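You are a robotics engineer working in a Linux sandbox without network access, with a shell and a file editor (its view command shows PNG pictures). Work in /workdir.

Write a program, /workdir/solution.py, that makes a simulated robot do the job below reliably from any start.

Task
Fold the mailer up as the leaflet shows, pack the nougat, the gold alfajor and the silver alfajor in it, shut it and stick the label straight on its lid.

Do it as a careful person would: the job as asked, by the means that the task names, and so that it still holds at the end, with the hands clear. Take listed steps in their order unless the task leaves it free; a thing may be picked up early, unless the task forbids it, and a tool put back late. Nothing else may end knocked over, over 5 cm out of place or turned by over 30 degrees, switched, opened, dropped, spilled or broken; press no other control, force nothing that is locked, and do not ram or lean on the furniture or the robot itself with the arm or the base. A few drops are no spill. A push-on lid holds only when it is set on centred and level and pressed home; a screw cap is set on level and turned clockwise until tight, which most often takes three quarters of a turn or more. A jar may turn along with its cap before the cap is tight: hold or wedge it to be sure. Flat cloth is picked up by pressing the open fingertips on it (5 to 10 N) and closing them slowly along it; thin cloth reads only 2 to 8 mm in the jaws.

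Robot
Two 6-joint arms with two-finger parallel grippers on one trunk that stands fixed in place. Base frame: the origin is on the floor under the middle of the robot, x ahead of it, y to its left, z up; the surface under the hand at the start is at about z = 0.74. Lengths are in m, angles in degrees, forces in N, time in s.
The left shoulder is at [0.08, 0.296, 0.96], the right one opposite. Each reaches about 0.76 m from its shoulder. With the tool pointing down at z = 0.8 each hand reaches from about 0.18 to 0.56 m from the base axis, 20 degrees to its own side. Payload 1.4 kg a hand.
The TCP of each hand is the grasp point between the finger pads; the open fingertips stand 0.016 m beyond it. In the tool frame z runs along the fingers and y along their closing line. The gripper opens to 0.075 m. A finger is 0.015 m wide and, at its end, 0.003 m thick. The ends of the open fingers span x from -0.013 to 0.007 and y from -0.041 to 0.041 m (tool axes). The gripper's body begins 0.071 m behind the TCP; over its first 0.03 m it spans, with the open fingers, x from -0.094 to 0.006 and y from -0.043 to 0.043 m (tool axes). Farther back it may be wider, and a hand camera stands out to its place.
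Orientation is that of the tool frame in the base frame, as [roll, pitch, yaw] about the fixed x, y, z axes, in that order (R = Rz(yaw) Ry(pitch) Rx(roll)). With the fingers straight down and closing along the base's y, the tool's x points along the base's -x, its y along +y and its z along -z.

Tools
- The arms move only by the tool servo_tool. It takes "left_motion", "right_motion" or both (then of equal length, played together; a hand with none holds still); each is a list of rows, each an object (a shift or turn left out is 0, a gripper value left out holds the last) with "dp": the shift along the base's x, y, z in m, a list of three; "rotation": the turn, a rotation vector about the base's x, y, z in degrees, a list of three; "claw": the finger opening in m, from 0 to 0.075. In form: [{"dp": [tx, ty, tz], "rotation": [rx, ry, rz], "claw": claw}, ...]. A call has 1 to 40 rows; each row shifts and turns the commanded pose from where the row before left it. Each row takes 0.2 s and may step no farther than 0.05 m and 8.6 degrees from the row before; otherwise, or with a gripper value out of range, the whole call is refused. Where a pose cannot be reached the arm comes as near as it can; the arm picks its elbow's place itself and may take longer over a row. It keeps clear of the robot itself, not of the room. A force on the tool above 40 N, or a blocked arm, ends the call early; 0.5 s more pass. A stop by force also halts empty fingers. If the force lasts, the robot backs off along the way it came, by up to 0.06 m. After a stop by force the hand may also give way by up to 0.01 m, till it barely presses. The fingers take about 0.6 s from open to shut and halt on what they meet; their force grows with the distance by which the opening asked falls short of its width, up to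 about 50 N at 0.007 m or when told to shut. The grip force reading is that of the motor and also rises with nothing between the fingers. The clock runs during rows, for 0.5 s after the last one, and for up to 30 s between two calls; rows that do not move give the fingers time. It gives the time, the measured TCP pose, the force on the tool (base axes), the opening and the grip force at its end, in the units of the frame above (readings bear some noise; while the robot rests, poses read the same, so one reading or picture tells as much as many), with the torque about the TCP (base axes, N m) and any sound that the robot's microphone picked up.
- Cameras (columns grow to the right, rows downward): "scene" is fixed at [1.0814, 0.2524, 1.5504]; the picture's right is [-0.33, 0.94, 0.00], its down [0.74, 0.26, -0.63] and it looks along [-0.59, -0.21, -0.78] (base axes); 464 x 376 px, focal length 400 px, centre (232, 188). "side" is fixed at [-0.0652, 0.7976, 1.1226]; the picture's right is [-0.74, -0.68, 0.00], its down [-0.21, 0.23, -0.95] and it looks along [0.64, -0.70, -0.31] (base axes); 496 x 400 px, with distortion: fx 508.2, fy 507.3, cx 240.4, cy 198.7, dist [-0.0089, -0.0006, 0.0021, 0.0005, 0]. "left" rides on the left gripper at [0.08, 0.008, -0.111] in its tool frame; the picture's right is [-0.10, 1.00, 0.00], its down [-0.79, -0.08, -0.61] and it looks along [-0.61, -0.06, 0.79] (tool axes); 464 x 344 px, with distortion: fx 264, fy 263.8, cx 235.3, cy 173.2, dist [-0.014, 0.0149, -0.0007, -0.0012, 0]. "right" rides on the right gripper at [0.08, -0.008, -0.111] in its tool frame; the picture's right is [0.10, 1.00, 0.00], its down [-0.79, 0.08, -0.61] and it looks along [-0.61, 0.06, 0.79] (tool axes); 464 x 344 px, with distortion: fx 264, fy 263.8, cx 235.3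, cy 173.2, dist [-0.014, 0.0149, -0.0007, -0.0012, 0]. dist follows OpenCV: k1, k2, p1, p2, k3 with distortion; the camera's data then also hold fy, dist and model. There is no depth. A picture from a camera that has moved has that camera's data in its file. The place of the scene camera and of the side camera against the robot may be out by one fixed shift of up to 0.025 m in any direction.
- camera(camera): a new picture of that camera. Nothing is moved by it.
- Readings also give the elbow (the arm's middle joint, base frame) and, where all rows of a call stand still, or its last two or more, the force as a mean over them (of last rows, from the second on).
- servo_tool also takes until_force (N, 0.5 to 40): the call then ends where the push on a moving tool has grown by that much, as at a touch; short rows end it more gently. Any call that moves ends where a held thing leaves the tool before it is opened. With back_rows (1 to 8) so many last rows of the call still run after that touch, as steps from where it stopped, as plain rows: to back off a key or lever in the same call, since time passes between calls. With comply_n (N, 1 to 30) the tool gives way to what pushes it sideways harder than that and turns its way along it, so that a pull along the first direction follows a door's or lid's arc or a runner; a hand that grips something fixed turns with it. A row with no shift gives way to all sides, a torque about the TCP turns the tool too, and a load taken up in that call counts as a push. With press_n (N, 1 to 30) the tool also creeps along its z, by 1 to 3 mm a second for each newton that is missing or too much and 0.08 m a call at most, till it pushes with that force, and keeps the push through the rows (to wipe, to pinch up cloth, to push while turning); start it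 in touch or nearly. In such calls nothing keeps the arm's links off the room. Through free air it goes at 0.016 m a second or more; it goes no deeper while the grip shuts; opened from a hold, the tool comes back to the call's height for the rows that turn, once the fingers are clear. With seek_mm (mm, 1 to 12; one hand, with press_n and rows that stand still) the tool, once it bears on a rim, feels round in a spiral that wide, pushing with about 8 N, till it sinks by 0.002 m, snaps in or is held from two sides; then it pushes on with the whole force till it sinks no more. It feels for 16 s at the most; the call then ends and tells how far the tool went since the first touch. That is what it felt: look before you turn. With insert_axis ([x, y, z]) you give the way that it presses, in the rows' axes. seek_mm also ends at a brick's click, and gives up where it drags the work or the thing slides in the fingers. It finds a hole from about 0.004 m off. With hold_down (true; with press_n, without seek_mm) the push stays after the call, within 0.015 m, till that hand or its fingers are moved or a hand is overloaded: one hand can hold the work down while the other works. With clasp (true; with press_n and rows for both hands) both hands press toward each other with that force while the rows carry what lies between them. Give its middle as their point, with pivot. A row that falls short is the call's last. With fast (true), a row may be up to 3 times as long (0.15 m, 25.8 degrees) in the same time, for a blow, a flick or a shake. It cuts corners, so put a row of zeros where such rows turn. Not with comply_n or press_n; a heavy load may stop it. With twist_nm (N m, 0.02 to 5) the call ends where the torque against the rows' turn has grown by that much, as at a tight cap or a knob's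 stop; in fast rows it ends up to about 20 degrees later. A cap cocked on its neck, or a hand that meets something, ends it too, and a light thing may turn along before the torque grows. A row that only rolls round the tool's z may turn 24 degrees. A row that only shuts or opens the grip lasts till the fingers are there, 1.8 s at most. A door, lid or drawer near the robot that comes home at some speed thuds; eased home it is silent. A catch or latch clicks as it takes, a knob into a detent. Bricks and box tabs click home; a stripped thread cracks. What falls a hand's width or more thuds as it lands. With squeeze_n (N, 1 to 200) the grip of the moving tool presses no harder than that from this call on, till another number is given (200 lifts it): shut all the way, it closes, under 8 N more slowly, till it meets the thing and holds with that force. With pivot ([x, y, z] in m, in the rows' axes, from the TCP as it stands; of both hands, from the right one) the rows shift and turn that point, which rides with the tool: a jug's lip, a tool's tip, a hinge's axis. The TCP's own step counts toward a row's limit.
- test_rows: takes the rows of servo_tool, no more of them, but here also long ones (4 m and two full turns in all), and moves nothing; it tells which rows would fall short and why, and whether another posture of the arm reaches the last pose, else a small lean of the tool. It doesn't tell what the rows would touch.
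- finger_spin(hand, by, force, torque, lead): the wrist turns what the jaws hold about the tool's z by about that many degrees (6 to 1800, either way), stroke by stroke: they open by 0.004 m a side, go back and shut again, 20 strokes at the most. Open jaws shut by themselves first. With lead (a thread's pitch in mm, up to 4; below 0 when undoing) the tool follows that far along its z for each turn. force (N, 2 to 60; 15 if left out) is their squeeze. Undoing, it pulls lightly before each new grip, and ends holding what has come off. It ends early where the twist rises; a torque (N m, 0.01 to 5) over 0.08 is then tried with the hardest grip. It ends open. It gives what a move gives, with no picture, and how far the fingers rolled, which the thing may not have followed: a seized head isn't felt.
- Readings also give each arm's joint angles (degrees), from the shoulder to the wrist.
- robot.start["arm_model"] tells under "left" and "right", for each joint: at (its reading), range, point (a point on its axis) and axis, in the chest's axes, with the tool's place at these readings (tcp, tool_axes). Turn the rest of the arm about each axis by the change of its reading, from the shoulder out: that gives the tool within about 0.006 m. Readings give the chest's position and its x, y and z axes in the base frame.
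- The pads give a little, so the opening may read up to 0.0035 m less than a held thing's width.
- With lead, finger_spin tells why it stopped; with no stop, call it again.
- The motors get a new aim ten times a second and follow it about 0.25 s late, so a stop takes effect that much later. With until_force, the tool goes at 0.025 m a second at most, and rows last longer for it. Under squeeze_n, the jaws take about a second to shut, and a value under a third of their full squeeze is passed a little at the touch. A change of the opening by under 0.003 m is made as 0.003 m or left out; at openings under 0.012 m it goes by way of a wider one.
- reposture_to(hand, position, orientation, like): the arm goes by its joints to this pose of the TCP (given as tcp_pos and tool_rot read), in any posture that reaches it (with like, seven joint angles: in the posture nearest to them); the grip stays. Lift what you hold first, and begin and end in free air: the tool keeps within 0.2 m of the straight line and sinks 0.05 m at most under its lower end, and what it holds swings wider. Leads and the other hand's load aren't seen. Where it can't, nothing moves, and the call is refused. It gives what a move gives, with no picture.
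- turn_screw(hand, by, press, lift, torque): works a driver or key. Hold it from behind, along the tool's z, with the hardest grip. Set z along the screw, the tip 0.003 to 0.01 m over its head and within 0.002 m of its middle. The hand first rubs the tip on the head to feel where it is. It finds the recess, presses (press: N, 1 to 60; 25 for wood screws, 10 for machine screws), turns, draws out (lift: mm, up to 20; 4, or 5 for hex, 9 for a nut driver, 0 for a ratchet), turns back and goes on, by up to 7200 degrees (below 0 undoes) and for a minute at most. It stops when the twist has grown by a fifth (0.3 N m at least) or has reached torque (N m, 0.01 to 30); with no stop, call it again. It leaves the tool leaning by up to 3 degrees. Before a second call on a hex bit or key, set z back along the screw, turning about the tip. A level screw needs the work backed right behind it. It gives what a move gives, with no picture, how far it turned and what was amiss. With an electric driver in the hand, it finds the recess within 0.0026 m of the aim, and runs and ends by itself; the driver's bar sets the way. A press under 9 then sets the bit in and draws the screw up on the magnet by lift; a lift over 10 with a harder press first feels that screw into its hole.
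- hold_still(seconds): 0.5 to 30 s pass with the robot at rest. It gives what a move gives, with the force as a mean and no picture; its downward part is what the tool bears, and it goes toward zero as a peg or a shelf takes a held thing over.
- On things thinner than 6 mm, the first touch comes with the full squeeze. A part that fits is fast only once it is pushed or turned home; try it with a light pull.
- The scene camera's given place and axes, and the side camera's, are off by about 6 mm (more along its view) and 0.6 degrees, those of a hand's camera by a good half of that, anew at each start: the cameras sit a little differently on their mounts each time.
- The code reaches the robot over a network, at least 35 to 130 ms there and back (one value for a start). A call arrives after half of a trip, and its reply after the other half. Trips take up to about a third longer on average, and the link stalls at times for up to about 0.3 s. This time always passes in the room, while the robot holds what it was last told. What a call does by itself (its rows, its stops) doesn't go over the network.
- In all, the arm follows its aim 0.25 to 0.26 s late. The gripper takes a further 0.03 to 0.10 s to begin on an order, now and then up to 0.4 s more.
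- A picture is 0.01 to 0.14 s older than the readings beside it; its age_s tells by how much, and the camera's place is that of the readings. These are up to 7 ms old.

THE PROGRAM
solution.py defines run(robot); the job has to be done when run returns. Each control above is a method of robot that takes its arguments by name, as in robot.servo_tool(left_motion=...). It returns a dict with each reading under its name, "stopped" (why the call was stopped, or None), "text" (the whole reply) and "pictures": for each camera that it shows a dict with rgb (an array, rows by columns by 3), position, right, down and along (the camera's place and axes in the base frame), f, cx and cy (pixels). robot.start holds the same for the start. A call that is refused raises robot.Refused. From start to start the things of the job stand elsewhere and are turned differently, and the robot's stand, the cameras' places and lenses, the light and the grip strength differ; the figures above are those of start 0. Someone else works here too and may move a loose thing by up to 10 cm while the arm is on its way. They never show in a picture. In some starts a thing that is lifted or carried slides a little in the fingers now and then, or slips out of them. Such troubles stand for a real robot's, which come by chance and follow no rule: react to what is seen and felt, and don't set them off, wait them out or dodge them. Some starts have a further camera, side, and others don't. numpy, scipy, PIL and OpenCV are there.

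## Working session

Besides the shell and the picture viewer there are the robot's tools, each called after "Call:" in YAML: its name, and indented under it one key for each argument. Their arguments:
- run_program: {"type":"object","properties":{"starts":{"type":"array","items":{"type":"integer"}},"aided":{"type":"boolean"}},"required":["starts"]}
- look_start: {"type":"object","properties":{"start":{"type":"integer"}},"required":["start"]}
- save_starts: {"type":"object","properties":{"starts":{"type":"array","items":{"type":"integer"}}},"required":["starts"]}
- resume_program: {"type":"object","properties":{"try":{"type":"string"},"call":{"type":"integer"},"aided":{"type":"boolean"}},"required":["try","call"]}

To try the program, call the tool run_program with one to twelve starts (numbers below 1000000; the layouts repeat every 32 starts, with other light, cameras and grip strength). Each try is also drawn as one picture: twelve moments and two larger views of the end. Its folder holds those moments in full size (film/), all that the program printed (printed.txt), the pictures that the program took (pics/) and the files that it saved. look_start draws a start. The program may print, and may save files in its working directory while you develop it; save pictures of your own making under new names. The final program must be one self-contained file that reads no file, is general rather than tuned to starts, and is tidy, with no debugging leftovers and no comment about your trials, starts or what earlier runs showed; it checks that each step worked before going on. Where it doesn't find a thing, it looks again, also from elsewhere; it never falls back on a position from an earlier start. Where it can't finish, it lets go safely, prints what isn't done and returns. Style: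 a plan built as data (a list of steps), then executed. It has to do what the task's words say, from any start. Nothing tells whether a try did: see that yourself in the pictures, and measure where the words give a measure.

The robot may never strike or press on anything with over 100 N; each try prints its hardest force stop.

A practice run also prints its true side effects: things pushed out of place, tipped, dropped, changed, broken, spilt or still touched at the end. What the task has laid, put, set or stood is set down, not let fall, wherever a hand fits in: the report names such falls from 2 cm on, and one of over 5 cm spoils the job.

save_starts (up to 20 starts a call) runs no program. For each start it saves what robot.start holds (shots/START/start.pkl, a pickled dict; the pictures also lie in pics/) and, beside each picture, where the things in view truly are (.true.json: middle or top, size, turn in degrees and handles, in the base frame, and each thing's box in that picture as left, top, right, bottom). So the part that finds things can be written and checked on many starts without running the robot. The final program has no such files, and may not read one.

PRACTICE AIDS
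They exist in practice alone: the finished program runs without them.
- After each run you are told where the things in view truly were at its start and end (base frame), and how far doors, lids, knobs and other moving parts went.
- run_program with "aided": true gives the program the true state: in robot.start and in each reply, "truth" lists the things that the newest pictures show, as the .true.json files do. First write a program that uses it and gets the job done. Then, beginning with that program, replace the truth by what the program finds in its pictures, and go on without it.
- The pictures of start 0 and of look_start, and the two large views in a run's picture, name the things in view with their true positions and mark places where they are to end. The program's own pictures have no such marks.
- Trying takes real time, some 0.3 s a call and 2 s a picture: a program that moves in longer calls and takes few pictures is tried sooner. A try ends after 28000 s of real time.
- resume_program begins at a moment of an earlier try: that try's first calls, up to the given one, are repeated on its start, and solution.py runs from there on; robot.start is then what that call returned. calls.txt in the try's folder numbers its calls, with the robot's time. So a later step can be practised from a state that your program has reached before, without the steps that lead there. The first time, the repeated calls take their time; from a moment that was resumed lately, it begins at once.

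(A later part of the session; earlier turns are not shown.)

```bash
cd /workdir; cat src/f_plan.py src/g_job.py
```

```text
# ---------------------------------------------------------------- keeping clear

def gripper_balls():
    """Balls that fill the shut gripper: centres in the tool frame, radii, and the side of the finger (or 0)."""
    balls = []
    heights, backs, fronts, thicknesses = np.array(FINGER_SECTIONS)[::-1].T
    for z in (0.0145, 0.009, 0.002, -0.007, -0.018, -0.031, -0.046, -0.066):
        back, front, radius = (np.interp(z, heights, part) for part in (backs, fronts, thicknesses / 2))
        for x in np.linspace(back + radius, front - radius, 2 if z > -0.01 else 3 if z > -0.05 else 4):
            balls += [(x, s * radius, z, radius, s) for s in (1, -1)]
    balls += [(x, y, -0.085, 0.016, 0) for x in (-0.083, -0.045, -0.007) for y in (-0.029, 0.029)]
    balls += [(-0.044, 0, -0.12, 0.035, 0), (-0.044, 0, -0.166, 0.04, 0), (0.015, 0, -0.128, 0.016, 0), (0.055, 0, -0.128, 0.016, 0)]
    balls += [(0.095, y, -0.119, 0.022, 0) for y in (-0.008, 0.008)]
    balls = np.array(balls)
    return balls[:, :3], balls[:, 3], balls[:, 4]


BALL_CENTRE, BALL_RADIUS, BALL_SIDE = gripper_balls()
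ARM_BALLS = np.array([(0, 0, 1, 0), (0, 0.25, 0.75, 0), (0, 0.5, 0.5, 0), (0, 0.75, 0.25, 0), (0, 1, 0, 0)])
RADII = np.r_[BALL_RADIUS, 0.045, 0.04, 0.04, 0.045, 0.055]
ON_FINGER = np.r_[BALL_SIDE != 0, np.zeros(len(ARM_BALLS), bool)]
ON_TIP = ON_FINGER & (np.resize(BALL_CENTRE[:, 2], len(RADII)) > -0.035)
ROOM = np.r_[np.clip(0.2 * (np.linalg.norm(BALL_CENTRE - EZ * TIP, axis=1) - 0.007), 0, 0.016), [0.02] * len(ARM_BALLS)]
COARSE = (RADII > 0.009) | (np.arange(len(RADII)) % 6 < 2)
TRUNK = (pose((0, 0, 0.9)), vec(0.06, 0.06, 0.5))
PEDESTAL = (pose((0, 0, 0.5)), vec(0.146, 0.45, 0.35))


def panel_boxes():
    """Boxes that fill the panels of the flat blank: name, panel number, pose and half sizes."""
    boxes = []
    for i, name in enumerate(NAMES):
        low, high = OUTLINES[i].min(0), OUTLINES[i].max(0)
        if name.endswith("wing"):
            side = np.sign(low[1])
            low[0], high[0] = 0.168, 0.218
            boxes.append((name + " root", i, pose((0.1645, side * 0.1, 0), rot(EZ, side * 50)), vec(0.03, 0.02, CARD / 2)))
        boxes.append((name, i, pose((low + high) / 2), (high - low + EZ * CARD) / 2))
    return boxes


PANEL_BOXES = panel_boxes()


def solids_of(mailer):
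    """The panels that stand off the table, as boxes by name: pose and half sizes."""
    poses = mailer.poses()
    return {name: (poses[i] @ place, halves) for name, i, place, halves in PANEL_BOXES
            if poses[i, 2, 2] < 0.999 or poses[i, 2, 3] > TABLE + 0.01}


def posed_balls(hand, tools, claw):
    """Centres of an arm's balls for an array of poses, and how far its joints go into their last degrees."""
    q, bones = hand.chain.postures(tools)
    centres = (BALL_CENTRE + np.outer(BALL_SIDE, EY) * np.asarray(claw)[..., None, None] / 2) @ np.swapaxes(tools[..., :3, :3], -1, -2) + tools[..., None, :3, 3]
    low, high = hand.limits(0.15)
    return np.concatenate([centres, ARM_BALLS @ bones], -2), np.maximum(np.maximum(low - q, q - high), 0) / 0.13


def crowding(centres, solids, touch, extra=0.0):
    """For each ball, how much of the room it should have is taken: 0 for none, 1 where it runs into something."""
    room = ROOM + extra
    taken = (room - (centres[..., 2] - RADII - TABLE)) / (room + 0.008) * ~(ON_FINGER & ("table" in touch))
    if solids:
        frames, halves = (np.array(part) for part in zip(*solids.values()))
        axes = frames[:, :3, :3].transpose(1, 2, 0).reshape(3, -1).astype(np.float32)
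        origins = np.einsum("bji,bj->ib", frames[:, :3, :3], frames[:, :3, 3]).astype(np.float32)
        beyond = np.abs((centres.astype(np.float32) @ axes).reshape(*centres.shape[:-1], 3, -1) - origins) - halves.T.astype(np.float32)
        distance = np.sqrt((np.maximum(beyond, 0) ** 2).sum(-2)) + np.minimum(beyond.max(-2), 0) - RADII[:, None]
        allowed = ON_FINGER[:, None] & np.array([name in touch for name in solids])
        wanted = np.where(allowed, 0, np.asarray(room)[..., None] + 0.004)
        share = (wanted - distance) / (wanted + np.where(allowed, 0.006, 0.001))
        taken = np.maximum(taken, (share * ~(ON_TIP[:, None] & ("all" in touch))).max(-1))
    return np.maximum(taken, 0)


def cramping(tools):
    """The same against the robot's pedestal, from which the robot keeps the gripper as if it were wide open."""
    centres = (BALL_CENTRE + np.outer(BALL_SIDE, EY) * 0.0375) @ np.swapaxes(tools[..., :3, :3], -1, -2) + tools[..., None, :3, 3]
    beyond = np.abs(centres - PEDESTAL[0][:3, 3]) - PEDESTAL[1]
    distance = np.linalg.norm(np.maximum(beyond, 0), axis=-1) + np.minimum(beyond.max(-1), 0) - BALL_RADIUS
    return np.maximum((0.04 - distance + np.where(BALL_SIDE == 0, 0.008, 0.02)) / 0.025, 0).max(-1, keepdims=True)


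def jostling(one, other):
    """The same between the two arms."""
    one, other = one[..., COARSE, :], other[..., COARSE, :]
    squared = (one ** 2).sum(-1)[..., None] + (other ** 2).sum(-1)[..., None, :] - 2 * one @ np.swapaxes(other, -1, -2)
    distance = np.sqrt(np.maximum(squared, 0)) - RADII[COARSE] - RADII[COARSE, None]
    return np.maximum((0.035 - distance.min(-1)) / 0.027, 0)


class Moment:
    """A moment of a planned action: its phase, the mailer's shape, and the stops of the hands that move."""

    def __init__(self, phase, mailer, stops):
        self.phase, self.mailer, self.stops = phase, mailer, stops


def judge(script, solids):
    """The cost of a list of moments, and its worst tightness: beyond 1 it cannot be run."""
    cost, worst, placed = 0, 0, {}
    for moment in script:
        around, parts = {**solids, **solids_of(moment.mailer)}, []
        for hand, stop in moment.stops.items():
            centres, strain = posed_balls(hand, stop.tool, stop.claw)
            placed[hand] = (centres, stop.touch)
            parts += [strain, cramping(stop.tool)]
        parts += [crowding(centres, around, touch) for centres, touch in placed.values()]
        if len(placed) == 2:
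            parts.append(jostling(*(centres for centres, _ in placed.values())))
        for part in parts:
            cost = cost + part.max(-1) ** 2 + 0.1 * (part ** 2).sum(-1)
            worst = np.maximum(worst, part.max(-1))
        if judge.verbose and max(p.max() for p in parts) > judge.verbose:  #dev
            trace("  key", moment.phase, [h.name for h in moment.stops], [(round(float(p.max()), 2), int(p.argmax())) for p in parts], culprits(placed, around))  #dev
    return cost, worst


judge.verbose = False  #dev
RANDOM = np.random.default_rng(1)


def choose(rate, ranges, rounds=6, count=160):
    """The parameters within their ranges that rate best. A range is (low, high) or (low, liked, high)."""
    low, high = (np.array([r[k] for r in ranges.values()], float) for k in (0, -1))
    liked = np.array([r[1] if len(r) == 3 else np.nan for r in ranges.values()])
    trial = RANDOM.uniform(low, high, (2 * count, len(low)))
    for _ in range(rounds):
        cost, worst = rate(dict(zip(ranges, trial.T)))
        cost = cost + np.nansum(((trial - liked) / (high - low + 1e-9)) ** 2, 1)
        order = np.argsort(cost)[:count // 8]
        elite, best = trial[order], (float(cost[order[0]]), float(worst[order[0]]), dict(zip(ranges, trial[order[0]])))
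        parents = elite[RANDOM.integers(len(elite), size=(3, count))]
        fresh = (parents[0] + elite[0]) / 2 + 0.6 * (parents[1] - parents[2]) + RANDOM.normal(0, 0.025, parents[0].shape) * (high - low)
        trial = np.vstack([elite[:4], np.clip(fresh, low, high)])
    return best


def route(hand, stop, other, solids):
    """Stops that take a hand to this one by its joints, round everything; None if there is no such way."""
    begin, end = hand.joints(), hand.solve(stop.tool)[0]
    claw = max(hand.opening, stop.claw or 0)
    still = posed_balls(other, other.tool(), other.opening)[0]
    shares = np.linspace(0, 1, 25)
    blend = np.array([np.interp(shares, (0, 0.33, 0.67, 1), row) for row in np.eye(4)]).T
    extra = 0.015 * np.minimum(np.minimum(shares, 1 - shares) * 5, 1)[:, None]

    def corners(p):
        bulge = np.stack(list(p.values()), -1).reshape(-1, 2, 6)
        return np.linspace(begin, end, 4) + np.pad(bulge, ((0, 0), (1, 1), (0, 0)))

    def tightness(q):
        tools = hand.chain.tools(q)
        centres, strain = posed_balls(hand, tools, claw)
        taken = np.maximum(crowding(centres, solids, (), extra).max(-1), jostling(centres, still).max(-1))
        return np.maximum(taken, np.maximum(strain.max(-1), cramping(tools)[..., 0]) * 0.8)

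    def rate(p):
        q = corners(p)
        taken = tightness(blend @ q)
        taken = taken - np.maximum(np.maximum(direct[0] * (1 - shares * 8), direct[-1] * (shares * 8 - 7)) - 0.3, 0)
        return (np.maximum(taken, 0) ** 3).sum(1) + 0.15 * np.linalg.norm(np.diff(q, axis=1), axis=2).sum(1), taken[:, 1:-1].max(1)

    direct = tightness(begin + (end - begin) * shares[:, None])
    if direct.max() < 0.25:
        return [stop]
    for span in (0.3, 0.7):
        cost, worst, p = choose(rate, {k: (-span, 0, span) for k in range(12)}, 6, 48)
        if worst < 0.8:
            return [stop.but(tool=tool) for tool in hand.chain.tools(corners(p)[0, 1:3])] + [stop]
    trace("no route", hand.name, worst, direct.round(1))  #dev
    return None


# ---------------------------------------------------------------- the job's state

class Job:
    """What is known of the mailer and the things round it, and the moves that every step needs."""

    def __init__(self, rig):
        self.rig, self.mailer = rig, None
        self.fixtures = {"trunk": TRUNK}
        self.kept = None

    def other(self, hand):
        return self.rig.left if hand is self.rig.right else self.rig.right

    def solids(self):
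        return dict(self.fixtures)

    def overhang(self):
        return self.edge - apply(self.mailer.frame, (-LID_HINGE, 0, 0))[0]

    def place_for_blank(self):
        return pose(EX * (self.overhang() - 0.03)) @ self.mailer.frame

    def look(self, unsure=None, shift=0.006, turn=2.0, reach=16):
        """Brings the mailer's place and creases up to date; unsure gives creases and the angles that they may have."""
        views = [self.rig.view(name) for name in self.rig.fixed[:1] + list(SIDES)]
        slack = {name: 2.5 for name in NAMES[1:] if abs(self.mailer[name]) > 1}
        for name, angles in (unsure or {}).items():
            expected = self.mailer[name]
            self.mailer = min((self.mailer.folded({name: angle}) for angle in [expected, *angles]),
                              key=lambda shape: mismatch(views, shape) + 3e-6 * abs(shape[name] - expected))
            slack[name] = 8
        fit = Fit(views, self.mailer, shift, turn, slack).run(reach)
        self.mailer = fit.mailer
        report(self, fit)  #dev
        return fit

    def travel(self, stops):
        """Takes the hands to these stops through free air, one after the other."""
        waiting = list(stops)
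        for _ in range(4):
            around = {**self.solids(), **solids_of(self.mailer)}
            for hand in waiting[:]:
                way = route(hand, stops[hand], self.other(hand), around)
                if way:
                    self.rig.move({hand: way}, 0.25, free=True)
                    waiting.remove(hand)
            if not waiting:
                return
            aside = self.other(waiting[0])
            way = not self.kept and route(aside, parked(aside), waiting[0], around)
            if way:
                self.rig.move({aside: way}, 0.25, free=True)
                waiting += [aside] if aside in stops and aside not in waiting else []
        raise Unfinished("no free way for the hands")

    def play(self, script, phases, speed, **options):
        """Runs the moments of these phases."""
        moments = [moment for moment in script if moment.phase in phases.split()]
        paths = {hand: [] for moment in moments for hand in moment.stops}
        for moment in moments:
            for hand, path in paths.items():
                path.append(moment.stops.get(hand, path[-1] if path else hand.held()))
        done = self.rig.move(paths, speed, **options)
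        show_move(self, phases, paths)  #dev
        return done

    def plan(self, action):
        """The best way of doing an action: its tightness, its parameters and its hands."""
        plans = []
        for way in action.ways(self):
            plans.append((*choose(lambda p: judge(action.script(self, p, *way), self.solids()), action.ranges(self, *way)), way))
            if plans[-1][1] < 0.65:
                break
        cost, worst, p, way = min(plans, key=lambda plan: plan[0])
        show_plan(self, action, plans, cost, worst, p, way)  #dev
        return worst, p, way

    def perform(self, action):
        """Plans an action, takes the hands to its start, looks again and runs it."""
        worst, p, way = self.plan(action)
        if worst > 1.3:
            raise Unfinished("the hands cannot get at it")
        self.travel({hand: stop for hand, stop in action.script(self, p, *way)[0].stops.items() if not (self.kept and hand is self.kept.hand)})
        self.look()
        action.run(self, lambda: action.script(self, p, *way), *way)
```

```bash
cd /workdir; cat src/h_fold.py; cat exp/steps.py exp/drive.py exp/p9.py
```

```text
# ---------------------------------------------------------------- holding the mailer

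NO_FORCE = np.zeros(3)
TILT = 10.0


def tool_at(point, axes, spot):
    """The pose that puts a spot of the tool at a point."""
    return pose(point - turned(axes, spot), axes)


def section(height):
    """The corners of the shut fingers' cross section at that height over their tips."""
    heights, *sizes = np.array(FINGER_SECTIONS)[::-1].T
    back, front, thick = (np.interp(TIP - height, heights, size) for size in sizes)
    return np.array(box_corners((back, front), (-thick, thick), (TIP - height,)))


def foremost(axes, direction, corners=section(0)):
    """The spot of the shut fingertips that stands out most in a direction."""
    reach = turned(np.swapaxes(axes, -1, -2), direction) @ corners.T
    weight = np.exp((reach - reach.max(-1, keepdims=True)) / 0.0005)
    return weight @ corners / weight.sum(-1, keepdims=True)


def on_panel(mailer, panel, u, v, w=0.0):
    return apply(mailer.poses()[INDEX[panel]], np.stack(np.broadcast_arrays(u, v, w), -1))


def scaled(amount, direction):
    return np.asarray(amount)[..., None] * direction


def stop_of(script, phase, hand):
    return next(moment.stops[hand] for moment in reversed(script) if moment.phase == phase and hand in moment.stops)


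class Press:
    """Holds a flat panel down with the shut fingertips."""

    def __init__(self, panel, us, vs):
        self.panel, self.us, self.vs = panel, us, vs

    def ranges(self, hand):
        return {"hold u": self.us, "hold v": self.vs, "hold heading": (-140, 140), "hold pitch": (-10, 10, 50), "hold roll": (-35, 0, 35)}

    def script(self, job, p, hand):
        """Where the hand starts, and the moments up to the hold."""
        mailer = job.mailer
        axes = facing(yaw_of(mailer.frame) + p["hold heading"], p["hold pitch"], p["hold roll"])
        point = on_panel(mailer, self.panel, p["hold u"], p["hold v"], CARD / 2)
        down = Stop(tool_at(point, axes, foremost(axes, -EZ)), 0.0, -10 * EZ)
        return down.but(EZ * 0.04, force=NO_FORCE), [Moment("hold", mailer, {hand: down})]

    def take(self, job, script, hand):
        down = stop_of(script, "hold", hand)
        job.rig.move({hand: down.but(EZ * 0.006, force=NO_FORCE)}, 0.08)
        job.rig.move({hand: [down.but(force=NO_FORCE), down]}, 0.03)

    def leave(self, job, script, hand):
        down = stop_of(script, "hold", hand).but(force=NO_FORCE)
        job.rig.move({hand: [down, down.but(EZ * 0.01), down.but(EZ * 0.04)]}, 0.08)


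def astride(mailer, panel, u, v, pitch, flip):
    """The tool's pose with the fingers coming down on either side of an upright panel, their tips at a point of it."""
    normal = mailer.poses()[INDEX[panel], :3, 2]
    down = unit(normal * normal[2] - EZ)
    y = scaled(flip, normal)
    axes = np.stack(np.broadcast_arrays(np.cross(y, down), y, down), -1) @ rot(EY, np.negative(pitch))
    return tool_at(on_panel(mailer, panel, u, v), axes, EZ * TIP)


class Pinch:
    """Holds an upright panel by its faces, and presses the mailer down with it."""

    def __init__(self, panel, us, vs):
        self.panel, self.us, self.vs = panel, us, vs

    def ranges(self, hand):
        return {"hold u": self.us, "hold v": self.vs, "hold pitch": (-15, 20, 55), "hold flip": (-1, 1)}

    def script(self, job, p, hand):
        mailer = job.mailer
        tool = astride(mailer, self.panel, p["hold u"], p["hold v"], p["hold pitch"], np.where(p["hold flip"] < 0, -1, 1))
        around = Stop(tool, 0.03, touch=(self.panel,))
        return around.back(0.06), [Moment("around", mailer, {hand: around}), Moment("hold", mailer, {hand: around.but(claw=0.0, force=-5 * EZ, touch=("all",))})]

    def take(self, job, script, hand):
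        job.play(script, "around", 0.08)
        job.rig.settle([hand], 0.0015, 2)
        job.rig.grip(hand, 0.0, squeeze_n=200)
        job.play(script, "hold", 0.04)

    def leave(self, job, script, hand):
        job.rig.move({hand: Stop(hand.goal)}, 0.04)
        job.rig.grip(hand, 0.03)
        job.rig.move({hand: Stop(hand.goal).back(0.06)}, 0.08)


class Slide:
    """Drags the flat blank under the open fingertips until its front wall juts out over the table's edge."""

    tries = 4

    def done(self, job):
        return job.overhang() > 0.018

    def ways(self, job):
        return [(hand,) for hand in sorted(job.rig.hands.values(), key=lambda hand: -hand.side * job.mailer.frame[1, 3])]

    def ranges(self, job, hand):
        return {"heading": (-130, 130), "pitch": (0, 10, 45), "u": (-0.01, 0.02, 0.02)}

    def script(self, job, p, hand):
        mailer, goal = job.mailer, job.place_for_blank()
        axes = facing(yaw_of(mailer.frame) + p["heading"], p["pitch"])
        down = Stop(tool_at(on_panel(mailer, "base", p["u"], 0, CARD / 2), axes, vec(0.007, 0, TIP)), 0.05, -5 * EZ)
        there = down.carried(goal @ inv(mailer.frame)).but(-EX * 0.012, force=-5 * EZ - 3 * EX)
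        return [Moment("start", mailer, {hand: down.but(EZ * 0.04, force=NO_FORCE)}), Moment("down", mailer, {hand: down.but(EZ * 0.005, force=NO_FORCE)}),
                Moment("press", mailer, {hand: down.but(force=NO_FORCE)}), Moment("press", mailer, {hand: down}),
                Moment("drag", mailer, {hand: down.but(-EX * 0.005, force=there.force)}),
                Moment("drag", Mailer(goal), {hand: there}), Moment("up", Mailer(goal), {hand: there.but(force=NO_FORCE)}),
                Moment("up", Mailer(goal), {hand: there.but(EZ * 0.06, force=NO_FORCE)})]

    def run(self, job, script, hand):
        script = script()
        job.play(script, "down", 0.08)
        job.play(script, "press", 0.03)
        job.play(script, "drag", 0.03)
        job.mailer = job.mailer.moved(hand.tool() @ inv(stop_of(script, "press", hand).tool))
        job.mailer.frame = pose((*job.mailer.frame[:2, 3], TABLE + CARD / 2), rot(EZ, yaw_of(job.mailer.frame)))
        job.play(script, "up", 0.08)
        job.look(shift=0.02, turn=5, reach=40)


# ---------------------------------------------------------------- folding

FULL_FOLD, OVERDRIVE = 140.0, 10.0
DWELL = 7.0


def set_after(peak):
    """The angle that a crease keeps after it was held at the peak."""
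    return 0.63 * (peak - 10)


def outward(panel):
    return np.array(PANELS[panel][2] + (0,), float)


def hands_for(job, name):
    """The named hand, or both with the nearer one first."""
    hands = job.rig.hands
    return [hands[name]] if name else sorted(hands.values(), key=lambda hand: -hand.side * job.mailer.frame[1, 3])


class Pry:
    """Raises a panel off the table with one hand: a fingertip presses at the crease,
    the other finger's pad grips the panel's edge, and the hand rolls over. Part of the bend stays."""

    SQUEEZE, PRESS = 7.0, 12.0

    def __init__(self, panel, hand, edge, along, gap, peak, enough):
        self.panel, self.hand, self.edge, self.along, self.gap, self.peak, self.enough = panel, hand, edge, along, gap, peak, enough

    def done(self, job):
        return job.mailer[self.panel] > self.enough

    def ways(self, job):
        return [(hand, flip, peak) for peak in self.peak for hand in hands_for(job, self.hand) for flip in (hand.side, -hand.side)]

    def ranges(self, job, *way):
        return {"along": self.along, "pitch": (-35, 0, 45)}

    def script(self, job, p, hand, flip, peak):
        mailer, out = job.mailer, outward(self.panel)
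        across = np.abs(np.cross(out, EZ))
        crease = CREASE_AXIS[INDEX[self.panel]]
        axes = mailer.frame[:3, :3] @ rot(crease, 2.5) @ facing(math.degrees(math.atan2(across[1], across[0])) + 90 + 90 * flip, p["pitch"])
        inner = -np.sign(turned(axes, EY) @ (mailer.frame[:3, :3] @ out))
        tip = np.stack(np.broadcast_arrays(np.clip(p["pitch"] * 0.002, -0.007, 0.007), inner * 0.0375, TIP), -1)
        pivot = apply(mailer.frame, scaled(p["along"], across) + out * (self.edge + self.gap - 0.075) + EZ * CARD / 2)
        down = Stop(tool_at(pivot, axes, tip), 0.075, -self.PRESS * EZ, ("all", "table"), tip)
        held = down.but(mailer.frame[:3, :3] @ out * -self.gap / 2, claw=0.075 - self.gap)
        rolled = [(angle, held.carried(turn_about(pivot, mailer.frame[:3, :3] @ crease, angle))) for angle in np.linspace(0, peak, 7)[1:]]
        last, left = rolled[-1][1].but(claw=0.075, force=NO_FORCE), mailer.folded({self.panel: set_after(peak)})
        return [Moment("start", mailer, {hand: down.but(EZ * 0.04, force=NO_FORCE, touch=())}),
                Moment("near", mailer, {hand: down.but(EZ * 0.007, force=NO_FORCE)}),
                Moment("press", mailer, {hand: down.but(force=NO_FORCE)}), Moment("press", mailer, {hand: down}),
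                *(Moment("roll", mailer.folded({self.panel: angle}), {hand: stop}) for angle, stop in rolled),
                Moment("leave", left, {hand: last}), Moment("leave", left, {hand: last.back(0.03).but(EZ * 0.03)})]

    def run(self, job, script, hand, flip, peak):
        script, rig = script(), job.rig
        job.play(script, "near", 0.08)
        rig.settle([hand], 0.001, 2)
        job.play(script, "press", 0.03)
        rig.grip(hand, 0.0, squeeze_n=self.SQUEEZE)
        trace("  opening", hand.opening)  #dev
        if hand.opening > 0.05:
            job.play(script, "roll", 0.06, jaws=False)
            rig.wait(DWELL)
            show_move(job, "dwell", [hand])  #dev
            job.mailer = job.mailer.folded({self.panel: set_after(peak)})
            rig.grip(hand, 0.075, squeeze_n=200)
            job.play(script, "leave", 0.08)
        else:
            rig.move({hand: [hand.held().but(force=NO_FORCE), script[0].stops[hand]]}, 0.08, squeeze_n=200)
        job.look({self.panel: range(0, 50, 8)}, shift=0.01)


def against(mailer, panel, place, edge, axes, height):
    """The shut fingers against a panel's back. They cross an edge, which faces that way in the blank,
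    at this place of it and so high over their tips."""
    frame = mailer.poses()[INDEX[panel]]
    normal, inward = frame[:3, 2], frame[:3, :3] @ -edge
    along = np.cross(normal, inward)
    contact = turned(axes, foremost(axes, normal + inward, section(height)))
    contact += scaled((turned(axes, section(height).mean(0)) - contact) @ along, along)
    ahead = np.maximum((turned(axes, foremost(axes, normal)) - contact) @ normal, 0) + CARD / 2
    return pose(apply(frame, place) - scaled(ahead, normal) - contact, axes), normal, inward


class Crease:
    """Folds a panel as far as it goes with the shut fingers of one hand, so that it stays about upright,
    while the other hand holds the mailer. A subclass tells where the fingers go behind the panel."""

    height, push, headings, pitches = 0.02, 2.0, (-130, 130), (-10, 15, 55)

    def __init__(self, panel, hand, holds):
        self.panel, self.hand, self.holds, self.touch = panel, hand, holds, (panel,)

    def done(self, job):
        return job.mailer[self.panel] > 72

    def ways(self, job):
        return [(hand, job.other(hand)) for hand in hands_for(job, self.hand)]

    def ranges(self, job, hand, holder):
        return {"heading": self.headings, "pitch": self.pitches, "roll": (-55, 55), "turn": (-70, 0, 70),
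                "end pitch": self.pitches, "end roll": (-45, 0, 45), **self.places, **self.holds.ranges(holder)}

    def axes(self, job, p, angle):
        share = np.clip((angle - 40) / 80, 0, 1)
        return facing(yaw_of(job.mailer.frame) + p["heading"] + share * p["turn"], p["pitch"] + share * (p["end pitch"] - p["pitch"]),
                      p["roll"] + share * (p["end roll"] - p["roll"]))

    def stop(self, job, p, angle):
        tool, normal, inward = against(job.mailer.folded({self.panel: angle}), self.panel, *self.place(p), self.axes(job, p, angle), self.height)
        force = self.push * (normal + inward * np.interp(angle, (45, 75), (1, 0)) * abs(normal[2] > 0.1))
        return Stop(tool, 0.0, force, self.touch)

    def script(self, job, p, hand, holder):
        shape = lambda angle: job.mailer.folded({self.panel: angle})
        ready, hold = self.holds.script(job, p, holder)
        begin = job.mailer[self.panel]
        touching = self.stop(job, p, begin)
        behind = touching.but(self.clearing(job, p) * 0.012, force=NO_FORCE)
        sweep = [Moment("sweep", shape(angle), {hand: self.stop(job, p, angle)}) for angle in np.linspace(begin, FULL_FOLD, 8)]
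        past = self.stop(job, p, FULL_FOLD + OVERDRIVE).but(touch=("all",))
        off = self.stop(job, p, 95).but(force=NO_FORCE)
        clear = off.but(shape(90).poses()[INDEX[self.panel], :3, 2] * -0.022)
        rest = shape(set_after(FULL_FOLD))
        return [Moment("start", job.mailer, {holder: ready, hand: behind.back(0.05).but(touch=())}), *hold, Moment("behind", job.mailer, {hand: behind}),
                Moment("touch", job.mailer, {hand: touching.but(force=NO_FORCE)}), *sweep, Moment("sweep", shape(FULL_FOLD), {hand: past}),
                Moment("back", shape(120), {hand: self.stop(job, p, 120)}), Moment("back", shape(95), {hand: off}),
                Moment("back", rest, {hand: clear}), Moment("back", rest, {hand: clear.back(0.05)})]

    def run(self, job, script, hand, holder):
        script = script()
        self.holds.take(job, script, holder)
        job.play(script, "behind", 0.06)
        job.play(script, "touch", 0.03)
        if STEPWISE:  #dev
            for moment in script:  #dev
                moment.phase == "sweep" and job.play([moment], "sweep", 0.05)  #dev
        else:  #dev
            pass  #dev
        STEPWISE or job.play(script, "sweep", 0.05)
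        job.rig.wait(DWELL)
        show_move(job, "dwell", [hand])  #dev
        job.play(script, "back", 0.08)
        job.mailer = job.mailer.folded({self.panel: set_after(FULL_FOLD)})
        self.holds.leave(job, script, holder)
        job.look({self.panel: range(0, 100, 10)})


class CreaseFront(Crease):
    """The fingers come down behind the raised edge of the front wall."""

    places = {"along": (-0.062, 0.062)}

    def ranges(self, job, hand, holder):
        side = -hand.side
        return {**super().ranges(job, hand, holder), "heading": sorted((side * 70, side * 90, side * 110)), "turn": (-50, 0, 50),
                "roll": sorted((-side * 5, -side * 25, -side * 35)), "pitch": (-10, 10, 40)}

    def place(self, p):
        return scaled(p["along"], EY) - EX * LID_HINGE, -EX

    def clearing(self, job, p):
        return -job.mailer.frame[:3, 0]


class CreaseBack(Crease):
    """The lid hides the back wall's edge, so the fingers come from the side and hook it between ear and wing."""

    height, places, pitches = 0.03, {"along": (0.095, 0.1, 0.115)}, (-55, 60)

    def __init__(self, panel, hand, holds):
        super().__init__(panel, hand, holds)
        self.touch = (panel, hand + " back ear")

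    def place(self, p):
        return scaled(p["along"], EY * SIDES[self.hand]) + EX * 0.1228, EX

    def clearing(self, job, p):
        return job.mailer.frame[:3, 0] * 0.5


class CreaseEar(Crease):
    """An ear of a wall that stands: the fingers come down behind it."""

    places, push = {"out": (0.03, 0.036, 0.04)}, 1.0

    def place(self, p):
        u, v = np.sign(OUTLINES[INDEX[self.panel]][0, :2])
        return scaled(0.08 + p["out"], v * EY) + scaled(np.interp(p["out"], (0.025, 0.0488), (0.1228, 0.110)), u * EX), u * EX

    def clearing(self, job, p):
        return -job.mailer.poses()[INDEX[self.panel], :3, 2]
ON_BASE=Press("base",(-0.01,0.04),(-0.07,0.07))
def ON_STRIP(side): return Press("base",(-0.04,0.04),sorted((SIDES[side]*0.09,SIDES[side]*0.22)))
STEPS=[Slide(),
       Pry("front",None,0.1264,(-0.065,0.065),0.008,(60,52,44),16),
       CreaseFront("front",None,Press("base",(-0.03,0.04),(-0.15,0.15))),
       Pry("back","left",0.1228,(0.1,0.102,0.104),0.005,(66,58,50),24),
       CreaseBack("back","left",ON_STRIP("right")),
       CreaseEar("left front ear","left",ON_STRIP("right")),
       CreaseEar("right front ear","right",ON_STRIP("left")),
       CreaseEar("left back ear","left",ON_STRIP("right")),
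       CreaseEar("right back ear","right",ON_STRIP("left")),
       ]
TRIES=1

def run(robot):
    if FROM is None:
        rig=Rig(Counted(robot)); job=Job(rig); T=all_truth(rig.robot)
        job.mailer=calibrate(rig); true_fixtures(job,T); save(job,'0'); first=0
    else:
        job=load(robot,'/workdir/runs/%s_start%d/state_%s.pkl'%(FROM[0],start_number(),FROM[1])); first=int(FROM[1])
    job.edge=job.mailer.frame[0,3]-EDGES[start_number()%32] if not hasattr(job,'edge') else job.edge
    for k in range(first,UNTIL):
        try:
            for attempt in range(getattr(STEPS[k],'tries',TRIES)):
                if STEPS[k].done(job): break
                job.perform(STEPS[k])
            if not STEPS[k].done(job): raise Unfinished('not done')
        except Unfinished as e: print('UNFINISHED',k,e); break
        save(job,str(k+1))

EDGES=[.112,.112,.104,.1,.11,.132,.126,.18,.166,.166,.202,.146,.206,.118,.162,.116,.13,.148,.13,.1,.106,.148,.132,.134,.178,.152,.136,.138,.19,.13,.124,.142]
def run(robot):
    job=load(robot,'/workdir/runs/019_start14/state_0.pkl'); rig=job.rig; L,R=rig.left,rig.right
    def wall(): return rig.robot.fresh['mailer front wall']['now']
    F=job.mailer.frame; yaw=yaw_of(F); P=lambda u,v,w=0: apply(F,(u,v,w)); U,V=F[:3,0],F[:3,1]
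    H=L; v=0.04
    ax=facing(yaw-90,8,3.0)
    sg=np.sign(ax[:,1]@U); at=vec(0.007,sg*0.039,TIP)
    down=Stop(tool_at(P(-0.0535,v,CARD/2),ax,at),0.075,spot=at)
    def log(tag):
        T=H.tool(); o=H.opening/2
        pin=apply(inv(F)@T,(0.007,sg*o,TIP)); pout=apply(inv(F)@T,(0.007,-sg*o,TIP))
        print('%-8s'%tag,'in',(pin*1e3).round(1),'out',(pout*1e3).round(1),'open %.1f'%(o*2e3),rig.reply[H.name+'_grip_force'],(H.push()@F[:3,:3]).round(1),angles(rig))
    job.travel({H:down.but(EZ*0.04)}); rig.view('left')
    rig.move({H:down.but(EZ*0.006)},0.08); rig.settle([H],0.001,2); log('above')
    rig.move({H:[down,down.but(force=-12*EZ)]},0.03); log('down')
    rig.grip(H,0.0,squeeze_n=7); log('grip')
    rig.wait(0.5); log('grip')
    o=H.opening/2; at=vec(0.007,sg*(o+0.0015),TIP); pin=P(-0.0535,v,CARD/2)
    base=Stop(tool_at(pin,ax,at),0.0,-12*EZ,spot=at)
    for a in (4,8,12,16,20,25,30,36,42,50):
        rig.move({H:base.carried(turn_about(pin,V,a))},0.03); log('roll %d'%a)
    rig.wait(6); log('dwell'); rig.view('scene'); rig.view('left')
    rig.grip(H,0.075,squeeze_n=200); log('open')
    rig.move({H:H.held().but(force=NO_FORCE).back(0.05)},0.06); log('away')
```

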